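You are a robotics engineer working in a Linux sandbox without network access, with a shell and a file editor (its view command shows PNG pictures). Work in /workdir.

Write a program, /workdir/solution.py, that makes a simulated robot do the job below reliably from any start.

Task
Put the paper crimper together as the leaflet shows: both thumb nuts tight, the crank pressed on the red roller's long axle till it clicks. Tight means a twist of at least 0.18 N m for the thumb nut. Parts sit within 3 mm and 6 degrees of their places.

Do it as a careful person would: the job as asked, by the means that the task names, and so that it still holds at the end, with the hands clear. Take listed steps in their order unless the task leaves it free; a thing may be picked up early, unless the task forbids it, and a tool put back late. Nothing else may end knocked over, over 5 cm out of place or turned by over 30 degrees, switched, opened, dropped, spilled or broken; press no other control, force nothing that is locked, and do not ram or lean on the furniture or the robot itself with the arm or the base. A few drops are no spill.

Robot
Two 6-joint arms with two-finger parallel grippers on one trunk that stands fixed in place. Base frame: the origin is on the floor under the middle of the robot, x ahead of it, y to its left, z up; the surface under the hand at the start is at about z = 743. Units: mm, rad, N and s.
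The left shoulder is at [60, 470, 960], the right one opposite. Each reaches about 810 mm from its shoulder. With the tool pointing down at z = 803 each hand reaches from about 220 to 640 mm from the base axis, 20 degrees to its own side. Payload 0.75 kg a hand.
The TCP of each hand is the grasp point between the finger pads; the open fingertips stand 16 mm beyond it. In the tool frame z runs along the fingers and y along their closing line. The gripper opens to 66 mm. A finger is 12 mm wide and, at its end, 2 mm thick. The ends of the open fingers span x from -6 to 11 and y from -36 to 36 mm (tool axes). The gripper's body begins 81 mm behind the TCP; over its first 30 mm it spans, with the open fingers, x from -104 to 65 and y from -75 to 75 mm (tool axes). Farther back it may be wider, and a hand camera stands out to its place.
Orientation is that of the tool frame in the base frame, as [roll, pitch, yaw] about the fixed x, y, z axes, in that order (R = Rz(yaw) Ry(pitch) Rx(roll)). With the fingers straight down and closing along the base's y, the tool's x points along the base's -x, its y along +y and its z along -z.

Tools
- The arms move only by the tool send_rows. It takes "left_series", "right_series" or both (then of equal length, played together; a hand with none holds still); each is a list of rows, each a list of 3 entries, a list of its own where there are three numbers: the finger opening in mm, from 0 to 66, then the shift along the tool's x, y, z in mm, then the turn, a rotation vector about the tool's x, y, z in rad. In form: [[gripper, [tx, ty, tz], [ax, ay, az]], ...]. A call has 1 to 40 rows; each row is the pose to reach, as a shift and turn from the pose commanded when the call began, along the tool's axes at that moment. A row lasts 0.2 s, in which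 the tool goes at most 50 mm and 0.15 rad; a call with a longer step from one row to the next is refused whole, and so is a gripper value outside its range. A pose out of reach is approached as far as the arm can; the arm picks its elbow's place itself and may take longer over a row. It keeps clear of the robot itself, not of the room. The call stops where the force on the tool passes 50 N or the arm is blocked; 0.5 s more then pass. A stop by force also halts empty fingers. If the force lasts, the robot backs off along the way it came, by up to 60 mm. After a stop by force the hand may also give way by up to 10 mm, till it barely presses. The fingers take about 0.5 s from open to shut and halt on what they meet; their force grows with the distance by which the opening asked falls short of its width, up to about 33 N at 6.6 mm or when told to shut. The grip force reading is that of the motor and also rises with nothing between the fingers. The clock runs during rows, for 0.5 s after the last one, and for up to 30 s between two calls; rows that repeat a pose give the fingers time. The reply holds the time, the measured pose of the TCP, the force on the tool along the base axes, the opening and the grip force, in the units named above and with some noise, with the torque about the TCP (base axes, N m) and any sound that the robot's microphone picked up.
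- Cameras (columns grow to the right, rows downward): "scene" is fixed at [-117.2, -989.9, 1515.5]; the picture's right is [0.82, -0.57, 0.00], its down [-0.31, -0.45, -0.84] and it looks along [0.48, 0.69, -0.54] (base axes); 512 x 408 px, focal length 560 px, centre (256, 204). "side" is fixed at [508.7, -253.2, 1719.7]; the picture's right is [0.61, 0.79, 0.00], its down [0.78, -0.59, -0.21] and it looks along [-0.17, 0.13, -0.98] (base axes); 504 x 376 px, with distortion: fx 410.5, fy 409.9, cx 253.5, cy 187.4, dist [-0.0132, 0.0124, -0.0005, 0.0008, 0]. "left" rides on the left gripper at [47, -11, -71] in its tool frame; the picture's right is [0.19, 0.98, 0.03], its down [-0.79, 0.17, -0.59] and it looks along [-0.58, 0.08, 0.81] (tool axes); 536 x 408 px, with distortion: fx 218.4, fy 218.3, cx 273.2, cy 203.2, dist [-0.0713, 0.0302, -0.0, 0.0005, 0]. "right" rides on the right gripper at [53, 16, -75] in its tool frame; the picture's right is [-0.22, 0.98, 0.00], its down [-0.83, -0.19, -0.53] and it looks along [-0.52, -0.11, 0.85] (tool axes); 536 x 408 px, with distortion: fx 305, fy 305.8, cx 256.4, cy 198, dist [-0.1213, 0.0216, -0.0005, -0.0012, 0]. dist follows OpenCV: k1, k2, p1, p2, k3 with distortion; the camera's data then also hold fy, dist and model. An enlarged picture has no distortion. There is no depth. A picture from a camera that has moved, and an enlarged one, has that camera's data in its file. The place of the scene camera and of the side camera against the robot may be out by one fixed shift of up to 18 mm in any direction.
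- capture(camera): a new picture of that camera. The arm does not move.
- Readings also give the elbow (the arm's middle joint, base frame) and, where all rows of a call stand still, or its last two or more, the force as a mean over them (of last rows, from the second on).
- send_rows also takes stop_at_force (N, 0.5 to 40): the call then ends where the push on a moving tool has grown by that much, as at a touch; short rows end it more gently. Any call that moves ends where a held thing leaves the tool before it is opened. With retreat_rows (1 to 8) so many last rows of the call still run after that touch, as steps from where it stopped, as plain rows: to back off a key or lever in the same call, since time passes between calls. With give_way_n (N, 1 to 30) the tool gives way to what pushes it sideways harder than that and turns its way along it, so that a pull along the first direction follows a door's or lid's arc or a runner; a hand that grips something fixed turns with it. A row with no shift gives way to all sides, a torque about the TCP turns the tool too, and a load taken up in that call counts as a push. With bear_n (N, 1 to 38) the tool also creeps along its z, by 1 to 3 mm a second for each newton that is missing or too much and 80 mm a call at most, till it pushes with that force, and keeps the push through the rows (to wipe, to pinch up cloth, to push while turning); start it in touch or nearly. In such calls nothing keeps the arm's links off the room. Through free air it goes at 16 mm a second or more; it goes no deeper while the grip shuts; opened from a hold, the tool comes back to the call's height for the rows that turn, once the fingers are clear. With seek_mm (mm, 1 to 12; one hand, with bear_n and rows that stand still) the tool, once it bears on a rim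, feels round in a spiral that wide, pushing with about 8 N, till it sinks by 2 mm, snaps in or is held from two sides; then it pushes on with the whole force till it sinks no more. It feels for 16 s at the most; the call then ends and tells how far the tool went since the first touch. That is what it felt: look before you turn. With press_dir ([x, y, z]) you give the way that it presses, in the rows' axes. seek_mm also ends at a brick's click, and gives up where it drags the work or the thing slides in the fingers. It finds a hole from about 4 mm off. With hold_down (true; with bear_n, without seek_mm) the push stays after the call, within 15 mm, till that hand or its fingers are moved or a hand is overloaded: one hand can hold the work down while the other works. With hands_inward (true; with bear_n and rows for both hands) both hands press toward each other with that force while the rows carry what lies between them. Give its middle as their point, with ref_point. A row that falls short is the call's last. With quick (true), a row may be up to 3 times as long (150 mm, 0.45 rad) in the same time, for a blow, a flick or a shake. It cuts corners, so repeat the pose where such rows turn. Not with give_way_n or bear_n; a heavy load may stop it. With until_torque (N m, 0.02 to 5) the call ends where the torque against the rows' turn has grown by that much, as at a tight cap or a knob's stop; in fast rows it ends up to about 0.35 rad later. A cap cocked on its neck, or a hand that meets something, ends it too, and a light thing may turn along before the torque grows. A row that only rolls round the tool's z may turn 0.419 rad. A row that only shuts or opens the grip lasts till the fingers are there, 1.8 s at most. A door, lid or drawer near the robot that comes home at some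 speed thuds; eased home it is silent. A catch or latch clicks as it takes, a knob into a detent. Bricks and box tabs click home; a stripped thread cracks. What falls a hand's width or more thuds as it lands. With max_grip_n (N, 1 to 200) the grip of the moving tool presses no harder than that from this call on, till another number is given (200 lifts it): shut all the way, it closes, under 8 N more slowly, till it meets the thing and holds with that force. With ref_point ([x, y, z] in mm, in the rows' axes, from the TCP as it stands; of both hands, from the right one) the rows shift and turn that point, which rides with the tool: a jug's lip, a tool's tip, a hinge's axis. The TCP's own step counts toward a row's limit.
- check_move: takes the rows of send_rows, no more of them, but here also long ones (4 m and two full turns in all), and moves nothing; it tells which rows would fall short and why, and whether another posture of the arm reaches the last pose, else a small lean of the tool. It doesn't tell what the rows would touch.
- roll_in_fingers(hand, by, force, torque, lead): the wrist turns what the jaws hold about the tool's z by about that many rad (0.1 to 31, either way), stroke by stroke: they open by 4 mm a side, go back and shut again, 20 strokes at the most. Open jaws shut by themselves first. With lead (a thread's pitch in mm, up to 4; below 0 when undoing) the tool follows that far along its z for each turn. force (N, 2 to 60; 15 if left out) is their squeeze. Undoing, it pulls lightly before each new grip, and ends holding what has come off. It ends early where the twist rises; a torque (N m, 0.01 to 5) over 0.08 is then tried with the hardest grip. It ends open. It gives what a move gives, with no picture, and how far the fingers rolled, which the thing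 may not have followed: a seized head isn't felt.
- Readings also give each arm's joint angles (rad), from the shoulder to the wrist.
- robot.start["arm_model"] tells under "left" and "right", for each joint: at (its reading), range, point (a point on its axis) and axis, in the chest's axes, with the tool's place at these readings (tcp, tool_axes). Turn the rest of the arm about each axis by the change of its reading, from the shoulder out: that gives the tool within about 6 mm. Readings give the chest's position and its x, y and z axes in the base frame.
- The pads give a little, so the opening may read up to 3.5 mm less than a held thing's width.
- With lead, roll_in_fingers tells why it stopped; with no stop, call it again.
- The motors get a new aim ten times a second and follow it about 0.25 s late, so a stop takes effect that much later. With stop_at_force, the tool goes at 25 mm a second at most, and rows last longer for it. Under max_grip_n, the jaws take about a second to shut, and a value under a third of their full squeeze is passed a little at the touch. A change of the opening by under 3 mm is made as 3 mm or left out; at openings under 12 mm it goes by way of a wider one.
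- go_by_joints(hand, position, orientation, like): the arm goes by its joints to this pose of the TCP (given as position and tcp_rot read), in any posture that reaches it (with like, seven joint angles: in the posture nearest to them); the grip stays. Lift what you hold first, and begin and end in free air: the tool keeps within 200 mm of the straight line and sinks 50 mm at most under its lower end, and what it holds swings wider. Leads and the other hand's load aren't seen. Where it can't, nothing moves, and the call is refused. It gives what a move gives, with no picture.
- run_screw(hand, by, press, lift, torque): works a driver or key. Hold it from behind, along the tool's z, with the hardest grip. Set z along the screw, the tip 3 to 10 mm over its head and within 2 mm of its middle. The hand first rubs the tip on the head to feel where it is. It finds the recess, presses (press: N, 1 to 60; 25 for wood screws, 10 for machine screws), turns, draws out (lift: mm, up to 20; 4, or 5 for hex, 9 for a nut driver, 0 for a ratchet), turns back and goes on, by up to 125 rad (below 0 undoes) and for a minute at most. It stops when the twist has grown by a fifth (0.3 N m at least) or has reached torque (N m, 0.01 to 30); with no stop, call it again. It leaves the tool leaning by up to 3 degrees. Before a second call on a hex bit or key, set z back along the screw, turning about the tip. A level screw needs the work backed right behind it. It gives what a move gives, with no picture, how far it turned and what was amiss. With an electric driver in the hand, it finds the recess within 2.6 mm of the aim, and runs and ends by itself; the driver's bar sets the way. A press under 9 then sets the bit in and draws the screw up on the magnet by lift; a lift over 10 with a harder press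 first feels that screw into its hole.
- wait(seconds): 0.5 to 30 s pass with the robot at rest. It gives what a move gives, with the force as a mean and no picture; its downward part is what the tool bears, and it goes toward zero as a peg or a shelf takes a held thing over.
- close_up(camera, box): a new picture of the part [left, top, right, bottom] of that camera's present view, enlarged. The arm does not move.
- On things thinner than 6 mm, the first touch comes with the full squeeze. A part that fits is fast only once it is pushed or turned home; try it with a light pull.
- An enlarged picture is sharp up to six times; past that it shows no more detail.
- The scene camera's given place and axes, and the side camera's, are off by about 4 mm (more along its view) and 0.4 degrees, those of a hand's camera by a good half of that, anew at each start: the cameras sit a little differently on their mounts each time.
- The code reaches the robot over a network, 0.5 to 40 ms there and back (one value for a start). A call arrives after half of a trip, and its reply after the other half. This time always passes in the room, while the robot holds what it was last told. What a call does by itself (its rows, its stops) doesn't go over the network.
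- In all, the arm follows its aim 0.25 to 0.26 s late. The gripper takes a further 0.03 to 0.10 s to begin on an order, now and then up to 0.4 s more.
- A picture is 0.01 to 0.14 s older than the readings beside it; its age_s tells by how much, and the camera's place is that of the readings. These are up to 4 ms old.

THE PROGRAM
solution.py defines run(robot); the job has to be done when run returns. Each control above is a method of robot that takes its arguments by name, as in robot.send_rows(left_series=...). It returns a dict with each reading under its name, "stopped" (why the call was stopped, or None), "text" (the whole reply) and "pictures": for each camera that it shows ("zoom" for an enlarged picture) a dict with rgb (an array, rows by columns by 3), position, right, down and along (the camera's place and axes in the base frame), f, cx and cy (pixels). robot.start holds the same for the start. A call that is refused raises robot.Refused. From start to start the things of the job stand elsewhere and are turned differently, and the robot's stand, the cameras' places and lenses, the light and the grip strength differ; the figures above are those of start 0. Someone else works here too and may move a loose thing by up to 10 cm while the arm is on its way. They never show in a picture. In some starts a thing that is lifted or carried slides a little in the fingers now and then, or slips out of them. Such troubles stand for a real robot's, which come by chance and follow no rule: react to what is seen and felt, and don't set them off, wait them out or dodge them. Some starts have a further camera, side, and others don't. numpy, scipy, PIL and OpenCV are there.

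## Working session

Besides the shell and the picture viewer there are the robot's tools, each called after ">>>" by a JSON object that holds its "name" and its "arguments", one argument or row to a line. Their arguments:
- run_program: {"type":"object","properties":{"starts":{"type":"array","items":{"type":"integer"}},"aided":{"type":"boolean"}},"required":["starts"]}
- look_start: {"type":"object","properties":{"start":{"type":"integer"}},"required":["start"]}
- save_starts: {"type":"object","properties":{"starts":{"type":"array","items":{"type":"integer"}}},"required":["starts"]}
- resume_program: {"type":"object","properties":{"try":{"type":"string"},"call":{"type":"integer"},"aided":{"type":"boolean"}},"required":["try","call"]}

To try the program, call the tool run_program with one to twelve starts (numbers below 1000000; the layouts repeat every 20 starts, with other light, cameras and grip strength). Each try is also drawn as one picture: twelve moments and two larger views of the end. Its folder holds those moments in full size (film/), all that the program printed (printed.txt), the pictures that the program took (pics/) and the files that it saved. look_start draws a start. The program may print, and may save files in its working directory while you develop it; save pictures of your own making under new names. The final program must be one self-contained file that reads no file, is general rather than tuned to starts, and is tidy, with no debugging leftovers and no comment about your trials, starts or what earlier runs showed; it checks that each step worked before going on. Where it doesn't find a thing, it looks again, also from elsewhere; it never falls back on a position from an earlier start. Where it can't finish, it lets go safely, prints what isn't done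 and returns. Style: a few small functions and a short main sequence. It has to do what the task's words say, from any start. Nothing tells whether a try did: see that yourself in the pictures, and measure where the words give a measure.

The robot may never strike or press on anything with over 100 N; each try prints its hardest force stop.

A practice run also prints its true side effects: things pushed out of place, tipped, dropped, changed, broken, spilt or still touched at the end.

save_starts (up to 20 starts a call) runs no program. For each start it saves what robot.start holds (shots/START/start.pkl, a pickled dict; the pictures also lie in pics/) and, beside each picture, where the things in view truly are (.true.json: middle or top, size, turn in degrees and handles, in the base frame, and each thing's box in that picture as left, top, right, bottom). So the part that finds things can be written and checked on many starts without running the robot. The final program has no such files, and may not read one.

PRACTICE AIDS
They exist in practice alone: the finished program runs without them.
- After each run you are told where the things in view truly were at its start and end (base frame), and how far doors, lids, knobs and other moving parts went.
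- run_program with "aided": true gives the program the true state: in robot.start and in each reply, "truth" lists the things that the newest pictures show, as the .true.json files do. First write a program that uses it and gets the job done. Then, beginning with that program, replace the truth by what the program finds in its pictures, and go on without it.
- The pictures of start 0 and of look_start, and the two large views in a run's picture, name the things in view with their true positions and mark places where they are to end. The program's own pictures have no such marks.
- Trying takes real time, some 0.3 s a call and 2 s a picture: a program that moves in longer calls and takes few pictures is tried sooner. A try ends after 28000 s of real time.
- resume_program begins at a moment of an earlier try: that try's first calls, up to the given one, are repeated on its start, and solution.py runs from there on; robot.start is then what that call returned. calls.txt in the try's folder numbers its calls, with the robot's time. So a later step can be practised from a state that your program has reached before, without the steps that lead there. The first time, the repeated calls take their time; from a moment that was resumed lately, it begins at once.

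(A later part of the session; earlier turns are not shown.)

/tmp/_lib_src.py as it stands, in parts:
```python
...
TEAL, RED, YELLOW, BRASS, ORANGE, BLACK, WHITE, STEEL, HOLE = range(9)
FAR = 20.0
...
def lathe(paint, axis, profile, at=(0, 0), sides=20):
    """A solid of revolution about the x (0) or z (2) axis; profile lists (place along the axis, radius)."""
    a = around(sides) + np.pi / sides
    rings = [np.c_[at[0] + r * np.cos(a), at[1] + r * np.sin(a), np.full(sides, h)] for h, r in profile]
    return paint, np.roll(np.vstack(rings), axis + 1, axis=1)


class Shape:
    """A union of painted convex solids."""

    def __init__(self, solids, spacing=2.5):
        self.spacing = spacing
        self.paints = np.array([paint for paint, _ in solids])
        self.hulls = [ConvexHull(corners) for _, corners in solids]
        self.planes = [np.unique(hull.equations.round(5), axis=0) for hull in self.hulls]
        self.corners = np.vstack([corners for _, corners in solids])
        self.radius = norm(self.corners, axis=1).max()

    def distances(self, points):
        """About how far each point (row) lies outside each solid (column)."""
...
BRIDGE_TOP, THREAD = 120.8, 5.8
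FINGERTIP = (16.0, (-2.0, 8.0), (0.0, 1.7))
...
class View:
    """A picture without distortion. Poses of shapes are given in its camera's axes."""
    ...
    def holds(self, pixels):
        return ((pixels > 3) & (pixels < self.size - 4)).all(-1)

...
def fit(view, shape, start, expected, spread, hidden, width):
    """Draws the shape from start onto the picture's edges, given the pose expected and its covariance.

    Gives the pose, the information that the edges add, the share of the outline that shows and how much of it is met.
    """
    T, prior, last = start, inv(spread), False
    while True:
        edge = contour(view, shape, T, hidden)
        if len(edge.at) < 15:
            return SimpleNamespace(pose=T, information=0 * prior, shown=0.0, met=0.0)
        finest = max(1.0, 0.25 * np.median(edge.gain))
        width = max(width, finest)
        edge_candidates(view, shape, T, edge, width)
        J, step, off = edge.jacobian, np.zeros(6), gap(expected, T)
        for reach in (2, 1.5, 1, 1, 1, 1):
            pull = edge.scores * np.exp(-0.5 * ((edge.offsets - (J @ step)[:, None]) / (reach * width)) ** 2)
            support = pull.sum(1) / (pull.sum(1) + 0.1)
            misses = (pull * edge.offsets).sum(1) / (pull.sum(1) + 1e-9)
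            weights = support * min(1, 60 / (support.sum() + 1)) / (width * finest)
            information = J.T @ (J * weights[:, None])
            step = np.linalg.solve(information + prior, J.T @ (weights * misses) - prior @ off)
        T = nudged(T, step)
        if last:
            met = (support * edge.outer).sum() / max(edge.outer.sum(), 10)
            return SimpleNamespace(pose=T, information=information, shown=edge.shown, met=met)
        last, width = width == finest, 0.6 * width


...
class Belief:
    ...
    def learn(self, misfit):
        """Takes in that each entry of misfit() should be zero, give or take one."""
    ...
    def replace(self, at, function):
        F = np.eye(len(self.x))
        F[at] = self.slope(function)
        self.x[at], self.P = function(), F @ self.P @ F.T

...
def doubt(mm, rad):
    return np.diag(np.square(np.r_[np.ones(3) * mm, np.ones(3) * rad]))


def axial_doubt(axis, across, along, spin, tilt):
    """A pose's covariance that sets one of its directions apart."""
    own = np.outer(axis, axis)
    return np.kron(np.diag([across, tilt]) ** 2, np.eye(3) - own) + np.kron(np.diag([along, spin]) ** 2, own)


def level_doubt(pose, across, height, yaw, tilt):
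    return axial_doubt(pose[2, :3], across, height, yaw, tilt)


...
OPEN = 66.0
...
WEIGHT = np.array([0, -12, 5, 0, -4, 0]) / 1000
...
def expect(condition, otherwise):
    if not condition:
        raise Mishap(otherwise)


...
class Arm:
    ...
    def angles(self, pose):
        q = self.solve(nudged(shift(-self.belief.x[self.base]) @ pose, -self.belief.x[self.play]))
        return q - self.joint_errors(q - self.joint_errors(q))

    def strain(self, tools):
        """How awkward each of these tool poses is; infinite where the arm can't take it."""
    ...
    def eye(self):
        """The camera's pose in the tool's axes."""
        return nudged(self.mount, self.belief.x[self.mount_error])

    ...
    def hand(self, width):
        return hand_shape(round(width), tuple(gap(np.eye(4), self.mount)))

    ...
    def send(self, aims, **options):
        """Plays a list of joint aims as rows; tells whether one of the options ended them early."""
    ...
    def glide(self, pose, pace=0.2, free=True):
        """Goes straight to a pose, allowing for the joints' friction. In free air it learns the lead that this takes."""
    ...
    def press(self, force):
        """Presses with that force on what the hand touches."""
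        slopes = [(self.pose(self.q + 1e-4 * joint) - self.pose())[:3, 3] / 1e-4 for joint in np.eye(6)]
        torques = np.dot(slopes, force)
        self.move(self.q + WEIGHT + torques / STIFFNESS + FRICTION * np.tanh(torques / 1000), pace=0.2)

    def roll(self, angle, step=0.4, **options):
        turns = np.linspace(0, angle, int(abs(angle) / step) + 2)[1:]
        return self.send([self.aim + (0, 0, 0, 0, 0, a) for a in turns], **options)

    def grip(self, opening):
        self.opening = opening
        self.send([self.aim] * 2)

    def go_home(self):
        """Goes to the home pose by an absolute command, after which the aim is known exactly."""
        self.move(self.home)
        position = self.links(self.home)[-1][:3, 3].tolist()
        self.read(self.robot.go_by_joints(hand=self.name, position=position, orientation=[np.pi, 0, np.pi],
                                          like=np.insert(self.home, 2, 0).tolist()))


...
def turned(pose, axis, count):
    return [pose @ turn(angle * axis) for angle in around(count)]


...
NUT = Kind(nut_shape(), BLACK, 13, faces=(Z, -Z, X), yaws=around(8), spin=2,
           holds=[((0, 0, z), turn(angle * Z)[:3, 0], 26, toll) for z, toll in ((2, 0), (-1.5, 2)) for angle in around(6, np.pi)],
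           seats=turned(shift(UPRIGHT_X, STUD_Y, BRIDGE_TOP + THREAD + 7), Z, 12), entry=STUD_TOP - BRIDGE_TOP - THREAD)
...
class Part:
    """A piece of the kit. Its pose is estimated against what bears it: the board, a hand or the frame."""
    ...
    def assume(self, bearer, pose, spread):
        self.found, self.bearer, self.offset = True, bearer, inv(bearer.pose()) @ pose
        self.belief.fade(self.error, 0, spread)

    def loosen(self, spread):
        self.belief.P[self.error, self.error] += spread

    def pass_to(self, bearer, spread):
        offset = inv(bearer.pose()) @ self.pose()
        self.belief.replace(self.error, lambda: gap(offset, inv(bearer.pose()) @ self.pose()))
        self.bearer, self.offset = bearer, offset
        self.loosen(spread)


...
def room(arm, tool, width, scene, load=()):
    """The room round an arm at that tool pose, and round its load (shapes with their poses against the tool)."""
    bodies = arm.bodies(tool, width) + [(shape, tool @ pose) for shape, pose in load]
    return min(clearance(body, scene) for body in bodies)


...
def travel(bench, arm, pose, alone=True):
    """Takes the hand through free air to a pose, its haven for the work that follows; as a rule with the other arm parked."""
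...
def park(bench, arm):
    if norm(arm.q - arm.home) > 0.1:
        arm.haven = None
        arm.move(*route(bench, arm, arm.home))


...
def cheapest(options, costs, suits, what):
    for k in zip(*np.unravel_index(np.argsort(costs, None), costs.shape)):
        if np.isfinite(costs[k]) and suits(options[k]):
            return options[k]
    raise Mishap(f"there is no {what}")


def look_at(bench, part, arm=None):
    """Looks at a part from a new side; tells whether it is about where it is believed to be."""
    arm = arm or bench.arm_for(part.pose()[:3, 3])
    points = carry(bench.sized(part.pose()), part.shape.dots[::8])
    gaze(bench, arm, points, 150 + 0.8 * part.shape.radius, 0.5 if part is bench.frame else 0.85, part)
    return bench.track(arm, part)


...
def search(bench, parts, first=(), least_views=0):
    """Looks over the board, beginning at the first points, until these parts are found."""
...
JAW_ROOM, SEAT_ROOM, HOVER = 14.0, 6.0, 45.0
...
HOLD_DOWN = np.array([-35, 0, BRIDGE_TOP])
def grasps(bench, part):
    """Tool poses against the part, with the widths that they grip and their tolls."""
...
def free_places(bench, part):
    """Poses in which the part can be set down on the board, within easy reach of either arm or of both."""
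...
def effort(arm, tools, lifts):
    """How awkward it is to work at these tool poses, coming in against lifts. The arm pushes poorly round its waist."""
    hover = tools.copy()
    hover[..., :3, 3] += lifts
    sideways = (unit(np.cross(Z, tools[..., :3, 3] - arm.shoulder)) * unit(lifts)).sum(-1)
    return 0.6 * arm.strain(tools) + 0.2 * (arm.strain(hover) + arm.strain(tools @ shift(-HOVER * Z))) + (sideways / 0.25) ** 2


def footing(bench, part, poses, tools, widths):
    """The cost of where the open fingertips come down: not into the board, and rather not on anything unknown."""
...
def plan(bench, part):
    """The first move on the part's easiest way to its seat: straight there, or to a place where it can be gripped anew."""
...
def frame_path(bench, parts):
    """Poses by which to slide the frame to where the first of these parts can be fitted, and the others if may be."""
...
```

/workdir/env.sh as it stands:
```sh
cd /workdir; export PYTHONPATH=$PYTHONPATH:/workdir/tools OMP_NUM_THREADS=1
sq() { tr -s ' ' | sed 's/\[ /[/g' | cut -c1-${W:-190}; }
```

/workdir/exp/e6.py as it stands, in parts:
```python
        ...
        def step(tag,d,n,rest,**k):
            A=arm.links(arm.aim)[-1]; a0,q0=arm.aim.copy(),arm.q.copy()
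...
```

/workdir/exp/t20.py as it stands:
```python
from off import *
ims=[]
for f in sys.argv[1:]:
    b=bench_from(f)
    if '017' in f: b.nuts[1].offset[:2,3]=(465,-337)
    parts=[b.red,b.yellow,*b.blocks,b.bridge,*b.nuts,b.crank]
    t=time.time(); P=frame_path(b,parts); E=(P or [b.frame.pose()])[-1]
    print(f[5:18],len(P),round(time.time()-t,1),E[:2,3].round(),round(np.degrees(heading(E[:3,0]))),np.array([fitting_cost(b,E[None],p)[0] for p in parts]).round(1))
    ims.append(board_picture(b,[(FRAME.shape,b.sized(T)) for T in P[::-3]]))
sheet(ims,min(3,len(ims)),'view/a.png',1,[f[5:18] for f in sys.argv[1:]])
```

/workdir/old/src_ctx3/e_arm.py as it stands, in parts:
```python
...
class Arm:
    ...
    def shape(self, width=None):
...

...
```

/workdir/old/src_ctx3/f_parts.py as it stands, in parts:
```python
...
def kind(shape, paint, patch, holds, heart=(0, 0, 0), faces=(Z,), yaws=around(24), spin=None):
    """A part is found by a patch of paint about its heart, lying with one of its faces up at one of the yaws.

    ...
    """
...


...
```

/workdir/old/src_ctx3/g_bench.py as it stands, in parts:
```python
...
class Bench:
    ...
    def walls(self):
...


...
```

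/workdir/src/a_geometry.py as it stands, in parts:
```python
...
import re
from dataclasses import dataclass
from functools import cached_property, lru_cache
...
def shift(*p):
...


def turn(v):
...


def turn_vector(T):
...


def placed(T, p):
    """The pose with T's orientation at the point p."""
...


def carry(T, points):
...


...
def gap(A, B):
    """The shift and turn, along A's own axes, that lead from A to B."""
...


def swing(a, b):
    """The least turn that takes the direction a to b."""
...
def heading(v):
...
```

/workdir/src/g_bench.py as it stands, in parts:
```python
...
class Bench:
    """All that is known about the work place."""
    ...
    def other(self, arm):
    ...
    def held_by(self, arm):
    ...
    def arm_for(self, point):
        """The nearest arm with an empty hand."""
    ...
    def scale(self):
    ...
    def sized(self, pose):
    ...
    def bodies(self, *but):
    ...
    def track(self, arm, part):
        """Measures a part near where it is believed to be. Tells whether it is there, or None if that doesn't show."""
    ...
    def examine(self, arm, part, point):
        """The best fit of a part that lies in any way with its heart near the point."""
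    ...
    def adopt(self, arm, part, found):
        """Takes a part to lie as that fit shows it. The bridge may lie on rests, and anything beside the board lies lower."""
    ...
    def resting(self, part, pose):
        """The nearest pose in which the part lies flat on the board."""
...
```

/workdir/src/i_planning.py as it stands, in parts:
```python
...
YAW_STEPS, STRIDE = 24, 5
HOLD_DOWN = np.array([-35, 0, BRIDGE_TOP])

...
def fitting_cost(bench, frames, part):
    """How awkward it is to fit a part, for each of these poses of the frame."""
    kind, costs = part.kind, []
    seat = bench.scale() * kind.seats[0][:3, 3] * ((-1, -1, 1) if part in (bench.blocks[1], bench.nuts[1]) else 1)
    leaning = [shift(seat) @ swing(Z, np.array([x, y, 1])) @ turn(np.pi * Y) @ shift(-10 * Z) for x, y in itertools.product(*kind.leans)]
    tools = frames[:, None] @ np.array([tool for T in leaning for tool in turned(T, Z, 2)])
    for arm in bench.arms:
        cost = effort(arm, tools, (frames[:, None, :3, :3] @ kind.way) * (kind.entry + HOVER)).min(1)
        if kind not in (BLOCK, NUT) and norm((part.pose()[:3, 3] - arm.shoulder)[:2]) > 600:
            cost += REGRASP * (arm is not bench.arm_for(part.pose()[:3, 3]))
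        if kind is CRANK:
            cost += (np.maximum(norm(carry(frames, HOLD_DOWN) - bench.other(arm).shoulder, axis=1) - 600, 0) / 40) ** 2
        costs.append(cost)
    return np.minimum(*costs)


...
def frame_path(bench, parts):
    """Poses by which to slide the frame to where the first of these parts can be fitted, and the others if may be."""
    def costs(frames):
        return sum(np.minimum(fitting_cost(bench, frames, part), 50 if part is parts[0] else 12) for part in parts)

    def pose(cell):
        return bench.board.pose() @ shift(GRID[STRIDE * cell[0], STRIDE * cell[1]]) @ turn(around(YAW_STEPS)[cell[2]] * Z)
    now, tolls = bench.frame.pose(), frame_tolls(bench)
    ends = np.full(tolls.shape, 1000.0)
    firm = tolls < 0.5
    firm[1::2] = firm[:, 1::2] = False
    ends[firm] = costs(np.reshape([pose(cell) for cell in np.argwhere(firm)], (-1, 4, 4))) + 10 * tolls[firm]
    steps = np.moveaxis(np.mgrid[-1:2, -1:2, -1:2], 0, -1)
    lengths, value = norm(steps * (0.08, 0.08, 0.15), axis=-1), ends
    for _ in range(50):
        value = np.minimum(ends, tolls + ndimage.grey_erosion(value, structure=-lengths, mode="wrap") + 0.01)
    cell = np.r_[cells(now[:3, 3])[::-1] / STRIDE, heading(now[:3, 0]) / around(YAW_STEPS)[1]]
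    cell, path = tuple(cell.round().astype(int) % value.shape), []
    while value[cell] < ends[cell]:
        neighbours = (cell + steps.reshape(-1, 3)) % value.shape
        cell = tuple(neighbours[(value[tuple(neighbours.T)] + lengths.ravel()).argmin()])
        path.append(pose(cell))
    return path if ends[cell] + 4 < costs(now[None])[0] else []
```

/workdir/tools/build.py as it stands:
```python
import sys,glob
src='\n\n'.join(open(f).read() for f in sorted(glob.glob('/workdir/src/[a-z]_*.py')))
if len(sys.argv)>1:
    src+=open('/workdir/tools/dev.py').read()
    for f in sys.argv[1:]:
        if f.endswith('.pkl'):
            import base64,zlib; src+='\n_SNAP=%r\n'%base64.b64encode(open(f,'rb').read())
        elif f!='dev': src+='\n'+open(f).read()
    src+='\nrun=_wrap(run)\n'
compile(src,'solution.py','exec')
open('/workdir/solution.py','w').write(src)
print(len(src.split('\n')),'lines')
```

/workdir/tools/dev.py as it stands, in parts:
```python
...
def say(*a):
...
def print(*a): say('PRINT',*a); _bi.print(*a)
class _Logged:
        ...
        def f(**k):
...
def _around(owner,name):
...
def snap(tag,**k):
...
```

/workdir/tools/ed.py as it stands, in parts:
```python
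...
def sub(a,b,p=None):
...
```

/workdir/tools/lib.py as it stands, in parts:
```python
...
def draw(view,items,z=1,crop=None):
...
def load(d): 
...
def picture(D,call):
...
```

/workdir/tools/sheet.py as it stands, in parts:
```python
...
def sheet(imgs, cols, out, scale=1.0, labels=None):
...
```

```bash
. /workdir/env.sh; cat > /tmp/p.py <<'E'
from ed import *
sub("norm(carry(frames, HOLD_DOWN) - bench.other(arm).shoulder, axis=1)","norm((frames @ HOLD_DOWN)[:, :2] - bench.other(arm).shoulder[:2], axis=1)")
sub("np.array([-35, 0, BRIDGE_TOP])","np.array([-35, 0, BRIDGE_TOP, 1])")
sub("    firm[1::2] = firm[:, 1::2] = False\n","")
E
python /tmp/p.py; python exp/t20.py runs/017_start65/snap_close.pkl | sq
cat > src/j_skills.py <<'E'
# ------------------------------------------------------------------------------------------------------ skills


def watch(bench, arm, *parts):
    """Measures parts afresh from where the hand is."""
    for part in parts:
        expect(bench.track(arm, part) is not False, f"the {part.name} isn't where it was")


def locate(bench, part):
    """Makes sure of where a part is, and of which side it lies on."""
    if not (part.found and any(look_at(bench, part) for _ in range(3))):
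        part.found = False
        search(bench, [part], [part.pose()[:3, 3]] * 2)
        look_at(bench, part)
    if len(part.kind.faces) > 1 and part.bearer is bench.board:
        arm = bench.arm_for(part.pose()[:3, 3])
        found = bench.examine(arm, part, carry(bench.sized(part.pose()), np.array(part.kind.heart)))
        if found.met > 0.5:
            bench.adopt(arm, part, found)
            look_at(bench, part, arm)


def tool_for(arm, part, goal):
    return goal @ inv(part.pose()) @ arm.pose()


def seize(bench, part, move):
    """Grips a part; the fingers centre and square it."""
    arm = move.arm
    arm.opening = min(move.width + 2 * JAW_ROOM, OPEN)
    travel(bench, arm, part.pose() @ move.grasp @ shift(-1.3 * HOVER * Z))
    watch(bench, arm, part)
    arm.opening = move.width + (JAW_ROOM if part.bearer is bench.board else SEAT_ROOM)
    for back in (30, 14, 5, 0):
        tool = part.pose() @ move.grasp
        floor = min(bench.board.pose()[2, 3], carry(bench.sized(part.pose()), part.shape.corners)[:, 2].min())
        sunk = max(0, floor + 2 - carry(tool, arm.hand(arm.opening).corners)[:, 2].min())
        arm.glide(shift(sunk * Z) @ tool @ shift(-back * Z), 0.25)
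        if back == 30:
            watch(bench, arm, part)
    arm.grip(0)
    expect(abs(arm.width + 1 - move.width) < (9 if move.rough else 4), f"the fingers missed the {part.name}")
    part.pass_to(arm, axial_doubt(move.grasp[:3, 1], 0.7, 3, 0.015, 0.08))
    if not move.rough:
        bench.belief.learn(lambda: gap(part.pose() @ move.grasp, arm.pose())[1::2] / (0.3, 0.015, 0.01))


def release(arm, by):
    """Opens the fingers by so much and draws them back."""
    arm.grip(min(arm.width + by + 1, OPEN))
    arm.glide(arm.pose() @ shift(-15 * Z), 0.2, free=False)
    arm.glide(arm.pose() @ shift(-HOVER * Z), 0.4, free=False)
    arm.haven = None


def set_down(bench, arm, part, place):
    travel(bench, arm, tool_for(arm, part, shift(HOVER * Z) @ place))
    bench.track(arm, part)
    for height in (12, 3, -1):
        arm.glide(tool_for(arm, part, shift(height * Z) @ place), free=height > 5)
    bench.lay(part)
    release(arm, JAW_ROOM)


def slide_frame(bench, path):
    """Draws the frame along as much of the path as one grip allows; it is too heavy to lift."""
    frame, (tools, widths, _) = bench.frame, grasps(bench, bench.frame)
    poses, scene = np.array([frame.pose(), *path]), bench.bodies(frame, *bench.arms) + bench.board.walls()
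    efforts = np.array([effort(arm, poses[:, None] @ tools, HOVER * Z) for arm in bench.arms])
    able = np.cumprod(efforts < 8, axis=1)
    costs = np.where(able[:, 1], np.where(able, efforts, 0).max(1) - able.sum(1), np.inf)
    side, k = cheapest(np.moveaxis(np.indices(costs.shape), 0, -1), costs,
                       lambda at: room(bench.arms[at[0]], poses[0] @ tools[at[1]], widths[0] + 4, scene) > 0, "grip on the frame")
    arm, last = bench.arms[side], able[side, :, k].sum() - 1
    seize(bench, frame, SimpleNamespace(arm=arm, grasp=tools[k], width=widths[k], rough=False))
    arm.haven = None
    for pose in [*poses[1:last + 1], poses[last]]:
        arm.glide(tool_for(arm, frame, pose), 0.4)
        if norm(gap(frame.pose(), pose)[:3]) > 45:
            break
    arm.lead = WEIGHT
    arm.move(arm.q + WEIGHT)
    bench.lay(frame)
    release(arm, JAW_ROOM)


def arrange(bench, parts):
    """Slides the frame to where the hands can fit these parts, if it doesn't stand so."""
    for _ in range(4):
        path = frame_path(bench, parts)
        if not path:
            break
        slide_frame(bench, path)
        locate(bench, bench.frame)


def insert(bench, arm, part, seat):
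    """Lines the held part up with its seat and feeds it in; where it catches, the hand feels for the way."""
    frame, way, entry = bench.frame, np.array(part.kind.way), bench.scale() * part.kind.entry

    def tool_at(height):
        return tool_for(arm, part, frame.pose() @ shift(height * way) @ seat)

    def short():
        return way @ (inv(frame.pose()) @ part.pose() - seat)[:3, 3]
    travel(bench, arm, tool_at(entry + HOVER))
    watch(bench, arm, part, frame)
    if part is bench.crank:
        hold_down(bench, bench.other(arm), tool_at(-10))
    for above in (22, 12, 7, 4, 3):
        arm.glide(tool_at(entry + above), 0.15)
        if above == 12:
            watch(bench, arm, frame, part)
    last = 9 if part is bench.crank else -3
    for height in [*[h for h in (entry - 1, entry - 6, *np.arange(entry - 11, 0, -12)) if h > last], last]:
        arm.glide(tool_at(height), 0.1, free=False)
        if short() > max(height + 3.5, 2):
            break
    if part is bench.crank:
        press_on(bench, arm)
    elif short() > (entry - 4 if part.kind is NUT else 2.5):
        seek(arm, -frame.pose()[:3, :3] @ way, 8)
        expect(short() < max(entry / 4, 3.5), f"the {part.name} doesn't go in")


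def seek(arm, direction, force):
    arm.send([arm.aim] * 2, bear_n=force, seek_mm=4, press_dir=(direction @ arm.pose()[:3, :3]).tolist())


def hold_down(bench, arm, other_tool):
    """Presses the closed fingertips on the bridge, clear of where the other hand is to go."""
    top = (bench.sized(bench.frame.pose()) @ HOLD_DOWN)[:3]
    tools = np.array([tool @ shift(-FINGERTIP[0] * Z) for x, y in itertools.product(np.linspace(-0.9, 0.9, 7), repeat=2)
                      for tool in turned(shift(top) @ swing(Z, np.array([x, y, 1])) @ turn(np.pi * Y), Z, 8)])
    apart = norm((tools @ shift(-130 * Z) - other_tool @ shift(-130 * Z))[:, :3, 3], axis=1)
    scene = bench.other(arm).bodies(other_tool, OPEN) + bench.board.walls()
    tool = cheapest(tools, effort(arm, tools, HOVER * Z) + (np.maximum(230 - apart, 0) / 30) ** 2,
                    lambda tool: room(arm, tool, 0, scene) >= FAR, "way to hold the frame")
    against = inv(bench.frame.pose()) @ tool
    arm.opening = 0
    travel(bench, arm, shift(HOVER * Z) @ tool, alone=False)
    bench.track(arm, bench.frame)
    for height in (10, -2):
        arm.glide(shift(height * Z) @ bench.frame.pose() @ against, free=height > 0)
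    arm.send([arm.aim] * 8, bear_n=28, hold_down=True, press_dir=(-arm.pose()[2, :3]).tolist())
    bench.frame.loosen(level_doubt(bench.frame.pose(), 2, 0, 0.02, 0))


def press_on(bench, arm):
    """Pushes the crank along the axle, ever harder, till it clicks."""
    for force in (12, 18, 25, 32):
        bench.sounds.clear()
        seek(arm, -bench.frame.pose()[:3, 0], force)
        if bench.sounds:
            break
    bench.frame.loosen(level_doubt(bench.frame.pose(), 4, 0, 0.04, 0))
    expect(bench.sounds[-1:] == ["snap"], "the crank hasn't clicked")


def sits(bench, part, seat):
    """Tells by looking whether a part is in its seat."""
    for pose in (bench.frame.pose() @ seat, part.pose()):
        part.assume(bench.frame, pose, doubt(2, 0.04))
        for _ in range(2):
            if look_at(bench, part):
                bench.track(bench.arm_for(pose[:3, 3]), bench.frame)
                if norm(gap(bench.frame.pose() @ seat, part.pose()) / (3, 3, 3, 0.1, 0.1, 0.1)) < 1:
                    part.assume(bench.frame, bench.frame.pose() @ seat, doubt(0.4, 0.005))
                    return True
    return False


def install(bench, part):
    """Brings a part to its seat, setting it down to grip it anew where that is needed."""
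    for _ in range(5):
        locate(bench, part)
        move = plan(bench, part)
        lift = HOVER * Z if part.bearer is bench.board else bench.frame.pose()[:3, :3] @ part.kind.way * (part.kind.entry + 20)
        seize(bench, part, move)
        move.arm.glide(shift(lift) @ move.arm.pose(), 0.4)
        if move.seat is not None:
            break
        set_down(bench, move.arm, part, move.place)
    expect(move.seat is not None, f"the {part.name} can't be turned the right way")
    insert(bench, move.arm, part, move.seat)
    part.pass_to(bench.frame, doubt(2, 0.04))
    release(move.arm, SEAT_ROOM)
    if part is bench.crank:
        withdraw(bench, bench.other(move.arm))
    expect(sits(bench, part, move.seat) and bench.sounds[-1:] != ["pop"], f"the {part.name} isn't in its seat")


def wring(arm):
    """Turns on in small steps, bearing down so that the frame stays; tells whether the nut is tight."""
    arm.press(-12 * Z)
    twists = [0, 0]
    while arm.aim[5] < 2.85 and np.mean(twists[-2:]) < 0.34 and len(twists) < (24 if max(twists) > 0.12 else 10):
        arm.roll(0.06)
        twists.append(arm.moment[2])
    arm.move(arm.q + WEIGHT)
    return np.mean(twists[-2:]) > 0.25


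def tighten(bench, nut):
    """Runs a nut down its stud, stroke by stroke, and tightens it."""
    def tool_at(height):
        tool = shift(nut.pose()[:3, 3] + (12 + height) * Z) @ turn(np.pi * Y)
        return tool @ turn((-stroke - arm.angles(tool)[5]) * Z)
    arm, stroke = bench.arm_for(nut.pose()[:3, 3]), 2.4
    stroke = stroke if np.isfinite(arm.strain(tool_at(HOVER))) else 2.0
    arm.opening = 26 + JAW_ROOM
    travel(bench, arm, tool_at(HOVER))
    watch(bench, arm, bench.frame, nut)
    for height in (20, 8, 3, 0):
        arm.glide(tool_at(height))
    for _ in range(14):
        arm.grip(0)
        expect(abs(arm.width - 25 * bench.scale()) < 4, f"the fingers missed the {nut.name}")
        tight = arm.roll(2 * stroke, until_torque=0.12) and wring(arm)
        arm.grip(26 + JAW_ROOM)
        bench.frame.loosen(level_doubt(bench.frame.pose(), 1, 0, 0.05 if tight else 0.01, 0))
        nut.loosen(level_doubt(nut.pose(), 0, 1, 0, 0))
        if tight:
            break
        arm.roll(-stroke - arm.aim[5])
        watch(bench, arm, nut)
        if norm(gap(arm.pose(), tool_at(0))[:3]) > 1.2:
            arm.glide(tool_at(0))
    release(arm, 0)
    seat = placed(nut.offset, np.r_[nut.offset[:2, 3], bench.scale() * (BRIDGE_TOP + 7)])
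    expect(tight and sits(bench, nut, seat), f"the {nut.name} isn't tight on the bridge")


def withdraw(bench, arm):
    """Takes a hand out of its work and home; it keeps only a loose part that it still holds."""
    for part in bench.held_by(arm):
        arm.grip(0)
        if part is bench.frame or arm.width < 4:
            bench.lay(part)
            part.found = part is bench.frame
    if not bench.held_by(arm):
        arm.grip(min(arm.width + SEAT_ROOM, OPEN) if arm.width > 4 else 0)
    if arm.haven is not None:
        arm.glide(arm.haven, 0.4, free=False)
    park(bench, arm)
    if not bench.held_by(arm):
        arm.go_home()


def recover(bench):
    """Frees both hands after a mishap, and sets down what they hold."""
    for arm in sorted(bench.arms, key=lambda arm: not bench.held_by(arm)):
        withdraw(bench, arm)
    locate(bench, bench.frame)
    for arm in bench.arms:
        for part in bench.held_by(arm):
            places, scene = free_places(bench, part), bench.bodies(part, *bench.arms) + bench.board.walls()
            grasp = tool_for(arm, part, np.eye(4))
            costs = effort(arm, places @ grasp, HOVER * Z) + np.minimum(footing(bench, part, places, grasp[None], [arm.width])[:, 0], 9)
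            set_down(bench, arm, part, cheapest(places, costs, lambda T: room(arm, T @ grasp, OPEN, scene) > 3, "place to set it down"))


def persist(bench, step, *arguments, tries=6):
    """Does a step, beginning it anew after a mishap."""
    for left in range(tries)[::-1]:
        try:
            if left < tries - 1:
                recover(bench)
            return step(bench, *arguments)
        except (Mishap, bench.robot.Refused) as trouble:
            print(f"Trouble: {trouble}")
            expect(left, trouble)
E
cat > src/z_main.py <<'E'
def run(robot):
    bench = Bench(robot)
    to_do = [bench.red, bench.yellow, *bench.blocks, bench.bridge, *bench.nuts, bench.crank]
    try:
        persist(bench, survey, tries=2)
        while to_do:
            persist(bench, arrange, to_do)
            persist(bench, install, to_do[0])
            if to_do[0].kind is NUT:
                persist(bench, tighten, to_do[0])
            to_do.pop(0)
    except Mishap:
        print("Not fitted: " + ", ".join(part.name for part in to_do))
        with suppress(Mishap, robot.Refused):
            recover(bench)
    for arm in bench.arms:
        with suppress(Mishap, robot.Refused):
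            park(bench, arm)
E
sed -i 's/^from dataclasses/from contextlib import suppress\nfrom dataclasses/' src/a_geometry.py
cat >> src/g_bench.py <<'E'

    def lay(self, part):
        """Takes a part to have been let go on the board."""
        pose = self.resting(part, part.pose())
        part.assume(self.board, pose, level_doubt(pose, 3, 0.3, 0.06, 0.003))
E
cat >> tools/dev.py <<'E'
def _miss(arm,T):
    A=arm.pose(); return np.r_[A[:3,3]-T[:3,3],turn_vector(A@inv(T))]*DEG
@_around(globals(),'persist')
def _(f,b,step,*a,**k):
    tag=step.__name__+''.join('_'+(p[0] if isinstance(p,list) else p).name.replace(' ','') for p in a)
    if a and (step.__name__!='arrange' or len(a[0]) in(1,8)): snap(tag)
    return f(b,step,*a,**{**k,**({'tries':_G['tries']} if 'tries' in _G else {})})
@_around(globals(),'plan')
def _(f,b,p):
    m=f(b,p); say('PLAN',p.name,m.arm.name,p.pose()[:3,3],'up',p.pose()[2,:3],'w',round(m.width,1),'rough'*int(m.rough),'lean',-57*(p.pose()@m.grasp)[:2,2],-57*((m.place if m.seat is None else m.seat)@m.grasp)[:2,2],'seat' if m.seat is not None else 'place',m.place[:2,3].round()); return m
@_around(globals(),'slide_frame')
def _(f,b,path):
    d=lambda T:(T[:2,3].round(),round(np.degrees(heading(T[:3,0]))))
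    say('SLIDE',*d(b.frame.pose()),'to',*d(path[-1]),len(path)); f(b,path); say('SLID',*d(b.frame.pose()))
@_around(Arm,'glide')
def _(f,s,T,*a,**k):
    f(s,T,*a,**k); say('  glide',_miss(s,T),np.round(s.force))
@_around(Arm,'grip')
def _(f,s,o): f(s,o); o or say('  grip',s.width)
@_around(Arm,'roll')
def _(f,s,a,*r,**k):
    o=f(s,a,*r,**k); a<0 or say('  roll',round(s.q[5],2),s.moment[2]); return o
@_around(globals(),'sits')
def _(f,b,p,seat):
    A=Part.assume; L=[]
    def spy(s,*a): L.append(gap(b.frame.pose()@seat,p.pose())*DEG); A(s,*a)
    Part.assume=spy
    try: ok=f(b,p,seat)
    finally: Part.assume=A
    say('SITS',p.name,ok,'let go at',L[0],'seen',L[-1] if ok else gap(b.frame.pose()@seat,p.pose())*DEG); return ok
E
echo "_G['tries']=3" > exp/few.py; python tools/build.py exp/few.py
```

```text
017_start65/s 4 0.8 [400. -62.] 105 [1.5 0.7 0.9 0. 0. 0.7 0. 3.3]
1642 lines
```

View /workdir/view/a.png

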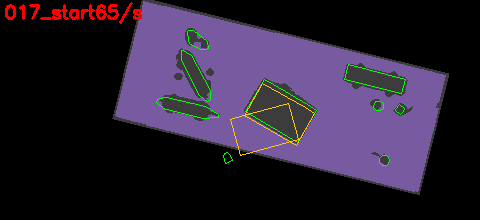

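>>> {"name": "run_program", "arguments": {
  "starts": [87],
  "aided": true
}}

```text
start 87: the program ran to its end; ended at 1412 s after 935 calls; force stops 0; side effects: none; picture: runs/018_start87/film.png
truly, at the start (base frame, mm): crimper frame middle [525.0, 29.0, 820.0], turned 91.0 degrees; red fluted roller middle [338.0, 153.0, 770.0], turned 20.0 degrees; yellow fluted roller middle [418.0, 184.0, 770.0], turned 14.0 degrees; bearing block middle [449.0, -179.0, 768.0], turned -170.0 degrees; bearing block middle [522.0, -150.0, 768.0], turned -101.0 degrees; top bridge middle [595.0, -228.0, 767.0], turned 109.0 degrees; thumb nut middle [590.0, -108.0, 763.0], turned -47.0 degrees; thumb nut middle [366.0, -192.0, 763.0], turned -155.0 degrees; hand crank middle [523.0, 211.0, 765.0], turned -128.0 degrees; purple project board middle [475.0, -35.0, 756.0], turned -75.0 degrees; blue cloth middle [764.0, -913.0, 748.0], its own corners [[522.0, -767.0, 748.0], [618.0, -1155.0, 748.0], [1006.0, -1059.0, 748.0], [910.0, -670.0, 748.0]], 100% lying open
truly, at the end (base frame, mm): crimper frame middle [363.0, -15.0, 820.0], turned 114.0 degrees; red fluted roller middle [359.0, -7.0, 807.0], turned 24.0 degrees; yellow fluted roller middle [363.0, -15.0, 835.0], turned -156.0 degrees; bearing block middle [337.0, 42.0, 850.0], turned 114.0 degrees; bearing block middle [389.0, -71.0, 850.0], turned -66.0 degrees; top bridge middle [363.0, -15.0, 867.0], turned 115.0 degrees; thumb nut middle [327.0, 37.0, 877.0], turned 122.0 degrees; thumb nut middle [430.0, -310.0, 763.0], turned -22.0 degrees; hand crank middle [523.0, 211.0, 765.0], turned -128.0 degrees
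Trouble: the yellow roller doesn't go in
Trouble: the first nut can't be turned the right way
Trouble: the second nut isn't where it was
Trouble: the second nut isn't where it was
Trouble: the second nut can't be turned the right way
Not fitted: second nut, crank
```

```bash
. /workdir/env.sh; W=200 tools/lg 18 87 | grep -E "SNAP|PLAN|SLID|SITS|PRINT|MISSED|cpu" | head -70
```

```text
[103] SNAP arrange_redroller 103
[103] SLIDE [531. 25.] 91 to [375. -25.] 120 12
[129] SLID [369. -27.] 119
[132] SNAP install_redroller 132
[135] PLAN red roller left [339.8 159.9 771.3] up [-0. -0. 1.] w 28.2 lean [13.8 -6.7] [9.9 22.8] seat [370. -26.]
[174] SITS red roller True let go at [-0.6 0.2 1.1 -0.1 0.1 -0.3] seen [-0.6 -0.3 2. 0. 1.5 0.3]
[174] SNAP install_yellowroller 174
[177] PLAN yellow roller left [423.6 181.8 770.8] up [-0. -0. 1.] w 28.3 lean [-2.4 9.6] [9.9 -0.] seat [370. -26.]
[198] PRINT Trouble: the yellow roller doesn't go in
[217] PLAN yellow roller left [425.7 273.8 771.] up [0. 0. 1.] w 28.3 lean [-8.5 4.9] [9.9 -0.] seat [370. -27.]
[229] MISSED None frame by left ['0.87/0.07', '0.87/0.07', '0.87/0.07']
[248] SITS yellow roller True let go at [0.1 -0. 1.5 0. -0.2 0.] seen [-0.9 -0.4 1.8 0. 1.4 0.5]
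[248] SNAP install_firstblock 248
[253] PLAN first block right [525.8 -154.9 768.2] up [-0. 0. 1.] w 17.4 lean [-0.1 0.] [-0. -0.] seat [400. -81.]
[283] SITS first block True let go at [-0.1 0.4 -0.6 0.2 -0.1 -0.1] seen [0.1 -1. 0.6 2. 0.2 0.1]
[283] SNAP install_secondblock 283
[288] PLAN second block right [452.8 -182.9 768.1] up [-0. 0. 1.] w 17.4 lean [1.6 -9.9] [0. 9.9] seat [339. 28.]
[319] SITS second block True let go at [-0. 0.5 -1.1 0. -0.1 0.1] seen [-0.2 -0.8 0.4 1.3 0.2 -0.1]
[319] SNAP install_bridge 319
[322] PLAN bridge right [598.6 -232.7 767.8] up [0. -0. 1.] w 37.7 lean [3. -9.6] [-9.9 -0.] seat [370. -27.]
[334] MISSED None frame by right ['0.00/0.00', '0.00/0.00']
[337] MISSED None frame by right ['0.00/0.00', '0.00/0.00']
[351] SITS bridge True let go at [0.3 -0.5 1.2 -0.1 -0.3 -0.3] seen [-0.4 -0.8 0.3 0. 0. -0.]
[351] SNAP install_firstnut 351
[356] MISSED False first nut by right ['0.46/1.00', '0.46/1.00', '0.50/1.00']
[356] PLAN first nut right [595.8 -112.8 763.7] up [-0. 0. -1.] w 24.5 lean [-19.5 -0.9] [-9.7 16.9] place [438. -312.]
[378] MISSED False first nut by right ['0.48/1.00', '0.47/1.00', '0.27/1.00']
[378] PLAN first nut right [438.1 -312.7 764.2] up [-0. 0. -1.] w 24.5 lean [0. -0.] [0. -0.] place [438. -312.]
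[400] PLAN first nut right [432.7 -314.7 765.6] up [0. 0. -1.] w 24.5 lean [-8.7 35.6] [0. 43.7] place [438. -312.]
[419] MISSED False first nut by right ['0.10/1.00', '0.10/1.00', '0.25/1.00']
[421] MISSED False first nut by right ['0.12/1.00', '0.11/1.00', '0.28/1.00']
[423] MISSED False first nut by right ['0.11/1.00', '0.12/1.00', '0.31/1.00']
[433] PLAN first nut right [435.7 -331.8 766.] up [0. -0. -1.] w 24.5 lean [20.3 38.7] [-18.3 31.7] place [475. -225.]
[452] MISSED False first nut by right ['0.08/1.00', '0.07/1.00', '0.36/1.00']
[454] MISSED False first nut by right ['0.43/1.00', '0.43/1.00', '0.43/1.00']
[456] MISSED False first nut by right ['0.11/1.00', '0.11/1.00', '0.16/0.88']
[527] MISSED False first nut by right ['0.46/1.00', '0.44/1.00', '0.41/1.00']
[527] PLAN first nut right [493.6 -250.6 765.3] up [-0. -0. -1.] w 24.5 lean [-5.5 36.2] [21.8 -37.8] place [475. -225.]
[544] PRINT Trouble: the first nut can't be turned the right way
[555] MISSED False first nut by right ['0.43/1.00', '0.43/1.00', '0.42/1.00']
[557] MISSED False first nut by right ['0.39/1.00', '0.39/1.00', '0.39/1.00']
[559] MISSED False first nut by right ['0.43/1.00', '0.42/1.00', '0.43/1.00']
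[619] PLAN first nut right [464. -225.7 770.2] up [1. -0. 0.] w 24.5 lean [21.7 -37.9] [-36.6 0.] seat [330. 22.]
[631] MISSED None frame by right ['0.00/0.00', '0.00/0.00']
[634] MISSED None frame by right ['0.00/0.00', '0.00/0.00']
[650] MISSED False first nut by left ['0.24/1.00', '0.39/1.00', '0.45/1.00']
[653] SITS first nut True let go at [-0.4 -0.5 -0.2 -0.3 0.2 -0.2] seen [-0.3 -0.6 1.3 -2.5 1.1 -0.5]
[653] SNAP tighten_firstnut 653
[713] SITS first nut True let go at [0.3 -0.1 2. 0. -0. -0.] seen [0.1 -0.1 0.3 -0.9 -0.4 -0.1]
[713] SNAP install_secondnut 713
[719] PLAN second nut right [371.5 -197.1 768.8] up [0. 0.2 -1.] w 24.5 lean [4.4 -8.2] [0. -0.] place [438. -312.]
[741] PLAN second nut right [438.4 -313.1 765.3] up [-0. 0. -1.] w 24.5 lean [32.2 -29.5] [-18.3 31.7] place [475. -225.]
[743] MISSED False second nut by right ['0.40/1.00', '0.47/1.00', '0.29/1.00']
[743] PRINT Trouble: the second nut isn't where it was
[755] MISSED False second nut by right ['0.46/1.00', '0.46/1.00', '0.46/1.00']
[757] MISSED False second nut by right ['0.43/1.00', '0.39/1.00', '0.41/1.00']
[759] MISSED False second nut by right ['0.44/1.00', '0.42/1.00', '0.41/1.00']
[767] MISSED False second nut by right ['0.45/1.00', '0.44/1.00', '0.44/1.00']
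[767] PLAN second nut right [439.3 -312.6 764.9] up [0. -0. -1.] w 24.5 lean [-21.6 38.] [-18.3 31.7] place [475. -225.]
[769] MISSED False second nut by right ['0.45/1.00', '0.47/1.00', '0.45/1.00']
[769] PRINT Trouble: the second nut isn't where it was
[781] MISSED False second nut by right ['0.42/1.00', '0.41/1.00', '0.46/1.00']
[783] MISSED False second nut by right ['0.46/1.00', '0.46/1.00', '0.43/1.00']
[788] MISSED False second nut by right ['0.46/1.00', '0.46/1.00', '0.45/1.00']
[788] PLAN second nut right [438.8 -314. 764.8] up [0. 0. -1.] w 24.5 lean [0. -0.] [0. -0.] place [438. -312.]
[810] MISSED False second nut by right ['0.42/1.00', '0.42/1.00', '0.42/1.00']
[810] PLAN second nut right [435. -314.2 765.] up [-0. -0. -1.] w 24.5 lean [32.3 17.4] [-21.8 37.8] place [438. -312.]
[829] MISSED False second nut by right ['0.08/1.00', '0.08/1.00', '0.36/1.00']
[834] MISSED False second nut by right ['0.47/1.00', '0.47/1.00', '0.46/1.00']
[834] PLAN second nut right [443.5 -327.7 765.1] up [-0. -0. -1.] w 24.5 lean [-0. 0.] [-0. -0.] place [438. -312.]
```

```bash
. /workdir/env.sh; python tools/show.py 18:87:353,354,356,555,650,716,743,755 c4; cp view/a.png view/b.png;  python tools/show.py 18:87:353,356,555,743 c4 raw; python -c "
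import cv2,numpy as np; cv2.imwrite('view/a.png',np.vstack([cv2.imread('view/b.png'),cv2.imread('view/a.png')]))"
```

```text
(no output)
```

View /workdir/view/a.png

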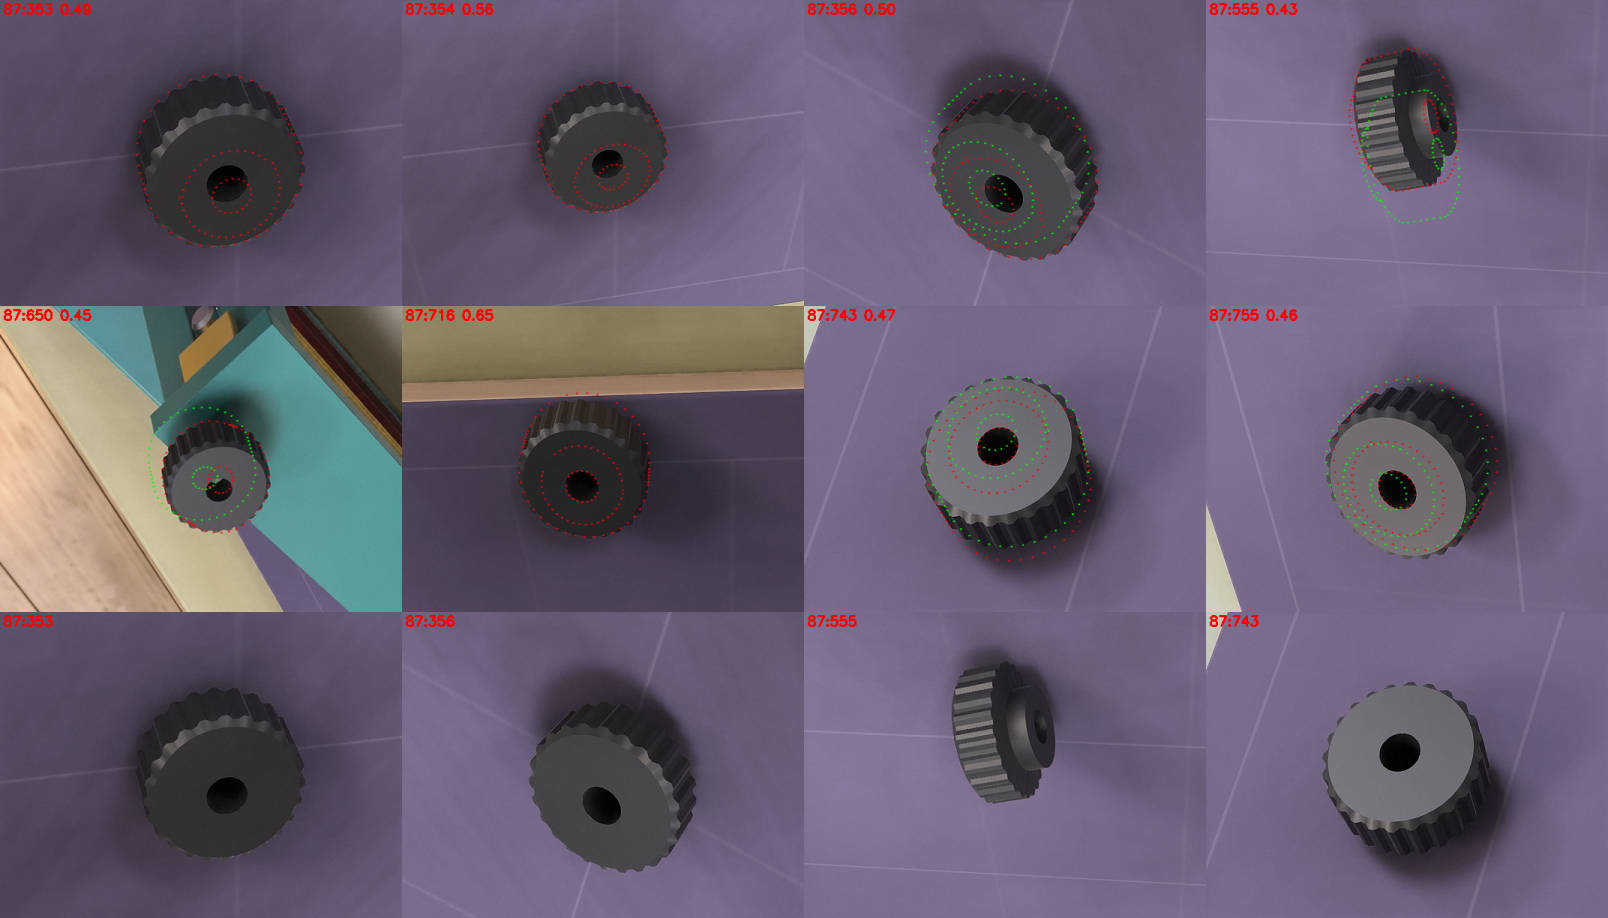

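```bash
. /workdir/env.sh; cat > /tmp/p.py <<'E'
from ed import *
sub('''    """A union of painted convex solids."""

    def __init__(self, solids, spacing=2.5):
        self.spacing = spacing''','''    """A union of painted convex solids. Its edges are sampled at that spacing and are true to about that grain."""

    def __init__(self, solids, spacing=2.5, grain=0.25):
        self.spacing, self.grain = spacing, grain''')
sub("finest = max(1.0, 0.25 * np.median(edge.gain))","finest = max(1.0, shape.grain * np.median(edge.gain))")
E
python /tmp/p.py; cat > exp/t21.py <<'E'
from lib import *
D=load('runs/018_start87'); no=lambda p:np.zeros(len(p),bool)
def nut(r=12.9,lo=-3.5,ch=.7,grain=.25,rc=8,rh=3.2):
    return Shape([lathe(BLACK,2,((lo,r-ch),(lo+ch,r),(7-ch,r),(7,r-ch)),sides=40),lathe(BLACK,2,((-7,rc),(-1,rc))),lathe(HOLE,2,((-7.1,rh),(7.1,rh)))],1.5,grain)
cases=[]
for c in (353,356,378,716,743,755,757,759,783,810,555,557,559):
    f=max([f for f in D['fits'] if f['call']==c],key=lambda f:f['met']); T=f['pose']; side=c in(555,557,559)
    if not side: T=placed(f['expected'],T[:3,3])@turn(np.pi*X)@shift(-2*Z)
    cases.append((View(picture(D,c)),T,side))
def test(M,show=False):
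    out=[];ims=[]
    for v,T,side in cases:
        r=[]
        for T0 in(T,T@shift(4*Z)@turn(np.pi*X)):
            px=v.f/T0[2,3]; r.append(max([fit(v,M,T0,T0,doubt(6,.1 if side else .03),no,w*px) for w in(1,2)],key=lambda f:f.met))
        out.append([r[0].met,r[1].met]); ims.append(draw(v,[(M,r[0].pose)],2,crop=300))
    if show: sheet(ims[3:],5,'view/a.png',1,['']*10)
    o=np.array(out); return f"true {o[:10,0].mean():.2f} min {o[:10,0].min():.2f} margin {(o[:10,0]-o[:10,1]).min():.2f} side {o[10:].T.round(2).tolist()}"
for k in (dict(),dict(grain=.5),dict(lo=-2.5),dict(lo=-2.5,grain=.5),dict(lo=-2.2,grain=.5,ch=.4),dict(lo=-2.5,grain=.5,rh=3.4)): print(k,test(nut(**k),k==dict(lo=-2.5,grain=.5)))
E
python exp/t21.py
```

```text
{} true 0.68 min 0.64 margin 0.01 side [[0.41, 0.4, 0.45], [0.69, 0.7, 0.73]]
{'grain': 0.5} true 0.79 min 0.74 margin 0.02 side [[0.59, 0.63, 0.61], [0.76, 0.81, 0.81]]
{'lo': -2.5} true 0.71 min 0.67 margin 0.05 side [[0.39, 0.39, 0.45], [0.73, 0.75, 0.76]]
{'lo': -2.5, 'grain': 0.5} true 0.80 min 0.76 margin 0.05 side [[0.52, 0.58, 0.6], [0.77, 0.83, 0.85]]
{'lo': -2.2, 'grain': 0.5, 'ch': 0.4} true 0.80 min 0.75 margin 0.04 side [[0.52, 0.57, 0.6], [0.77, 0.83, 0.84]]
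{'lo': -2.5, 'grain': 0.5, 'rh': 3.4} true 0.80 min 0.76 margin 0.07 side [[0.51, 0.57, 0.59], [0.76, 0.85, 0.84]]
```

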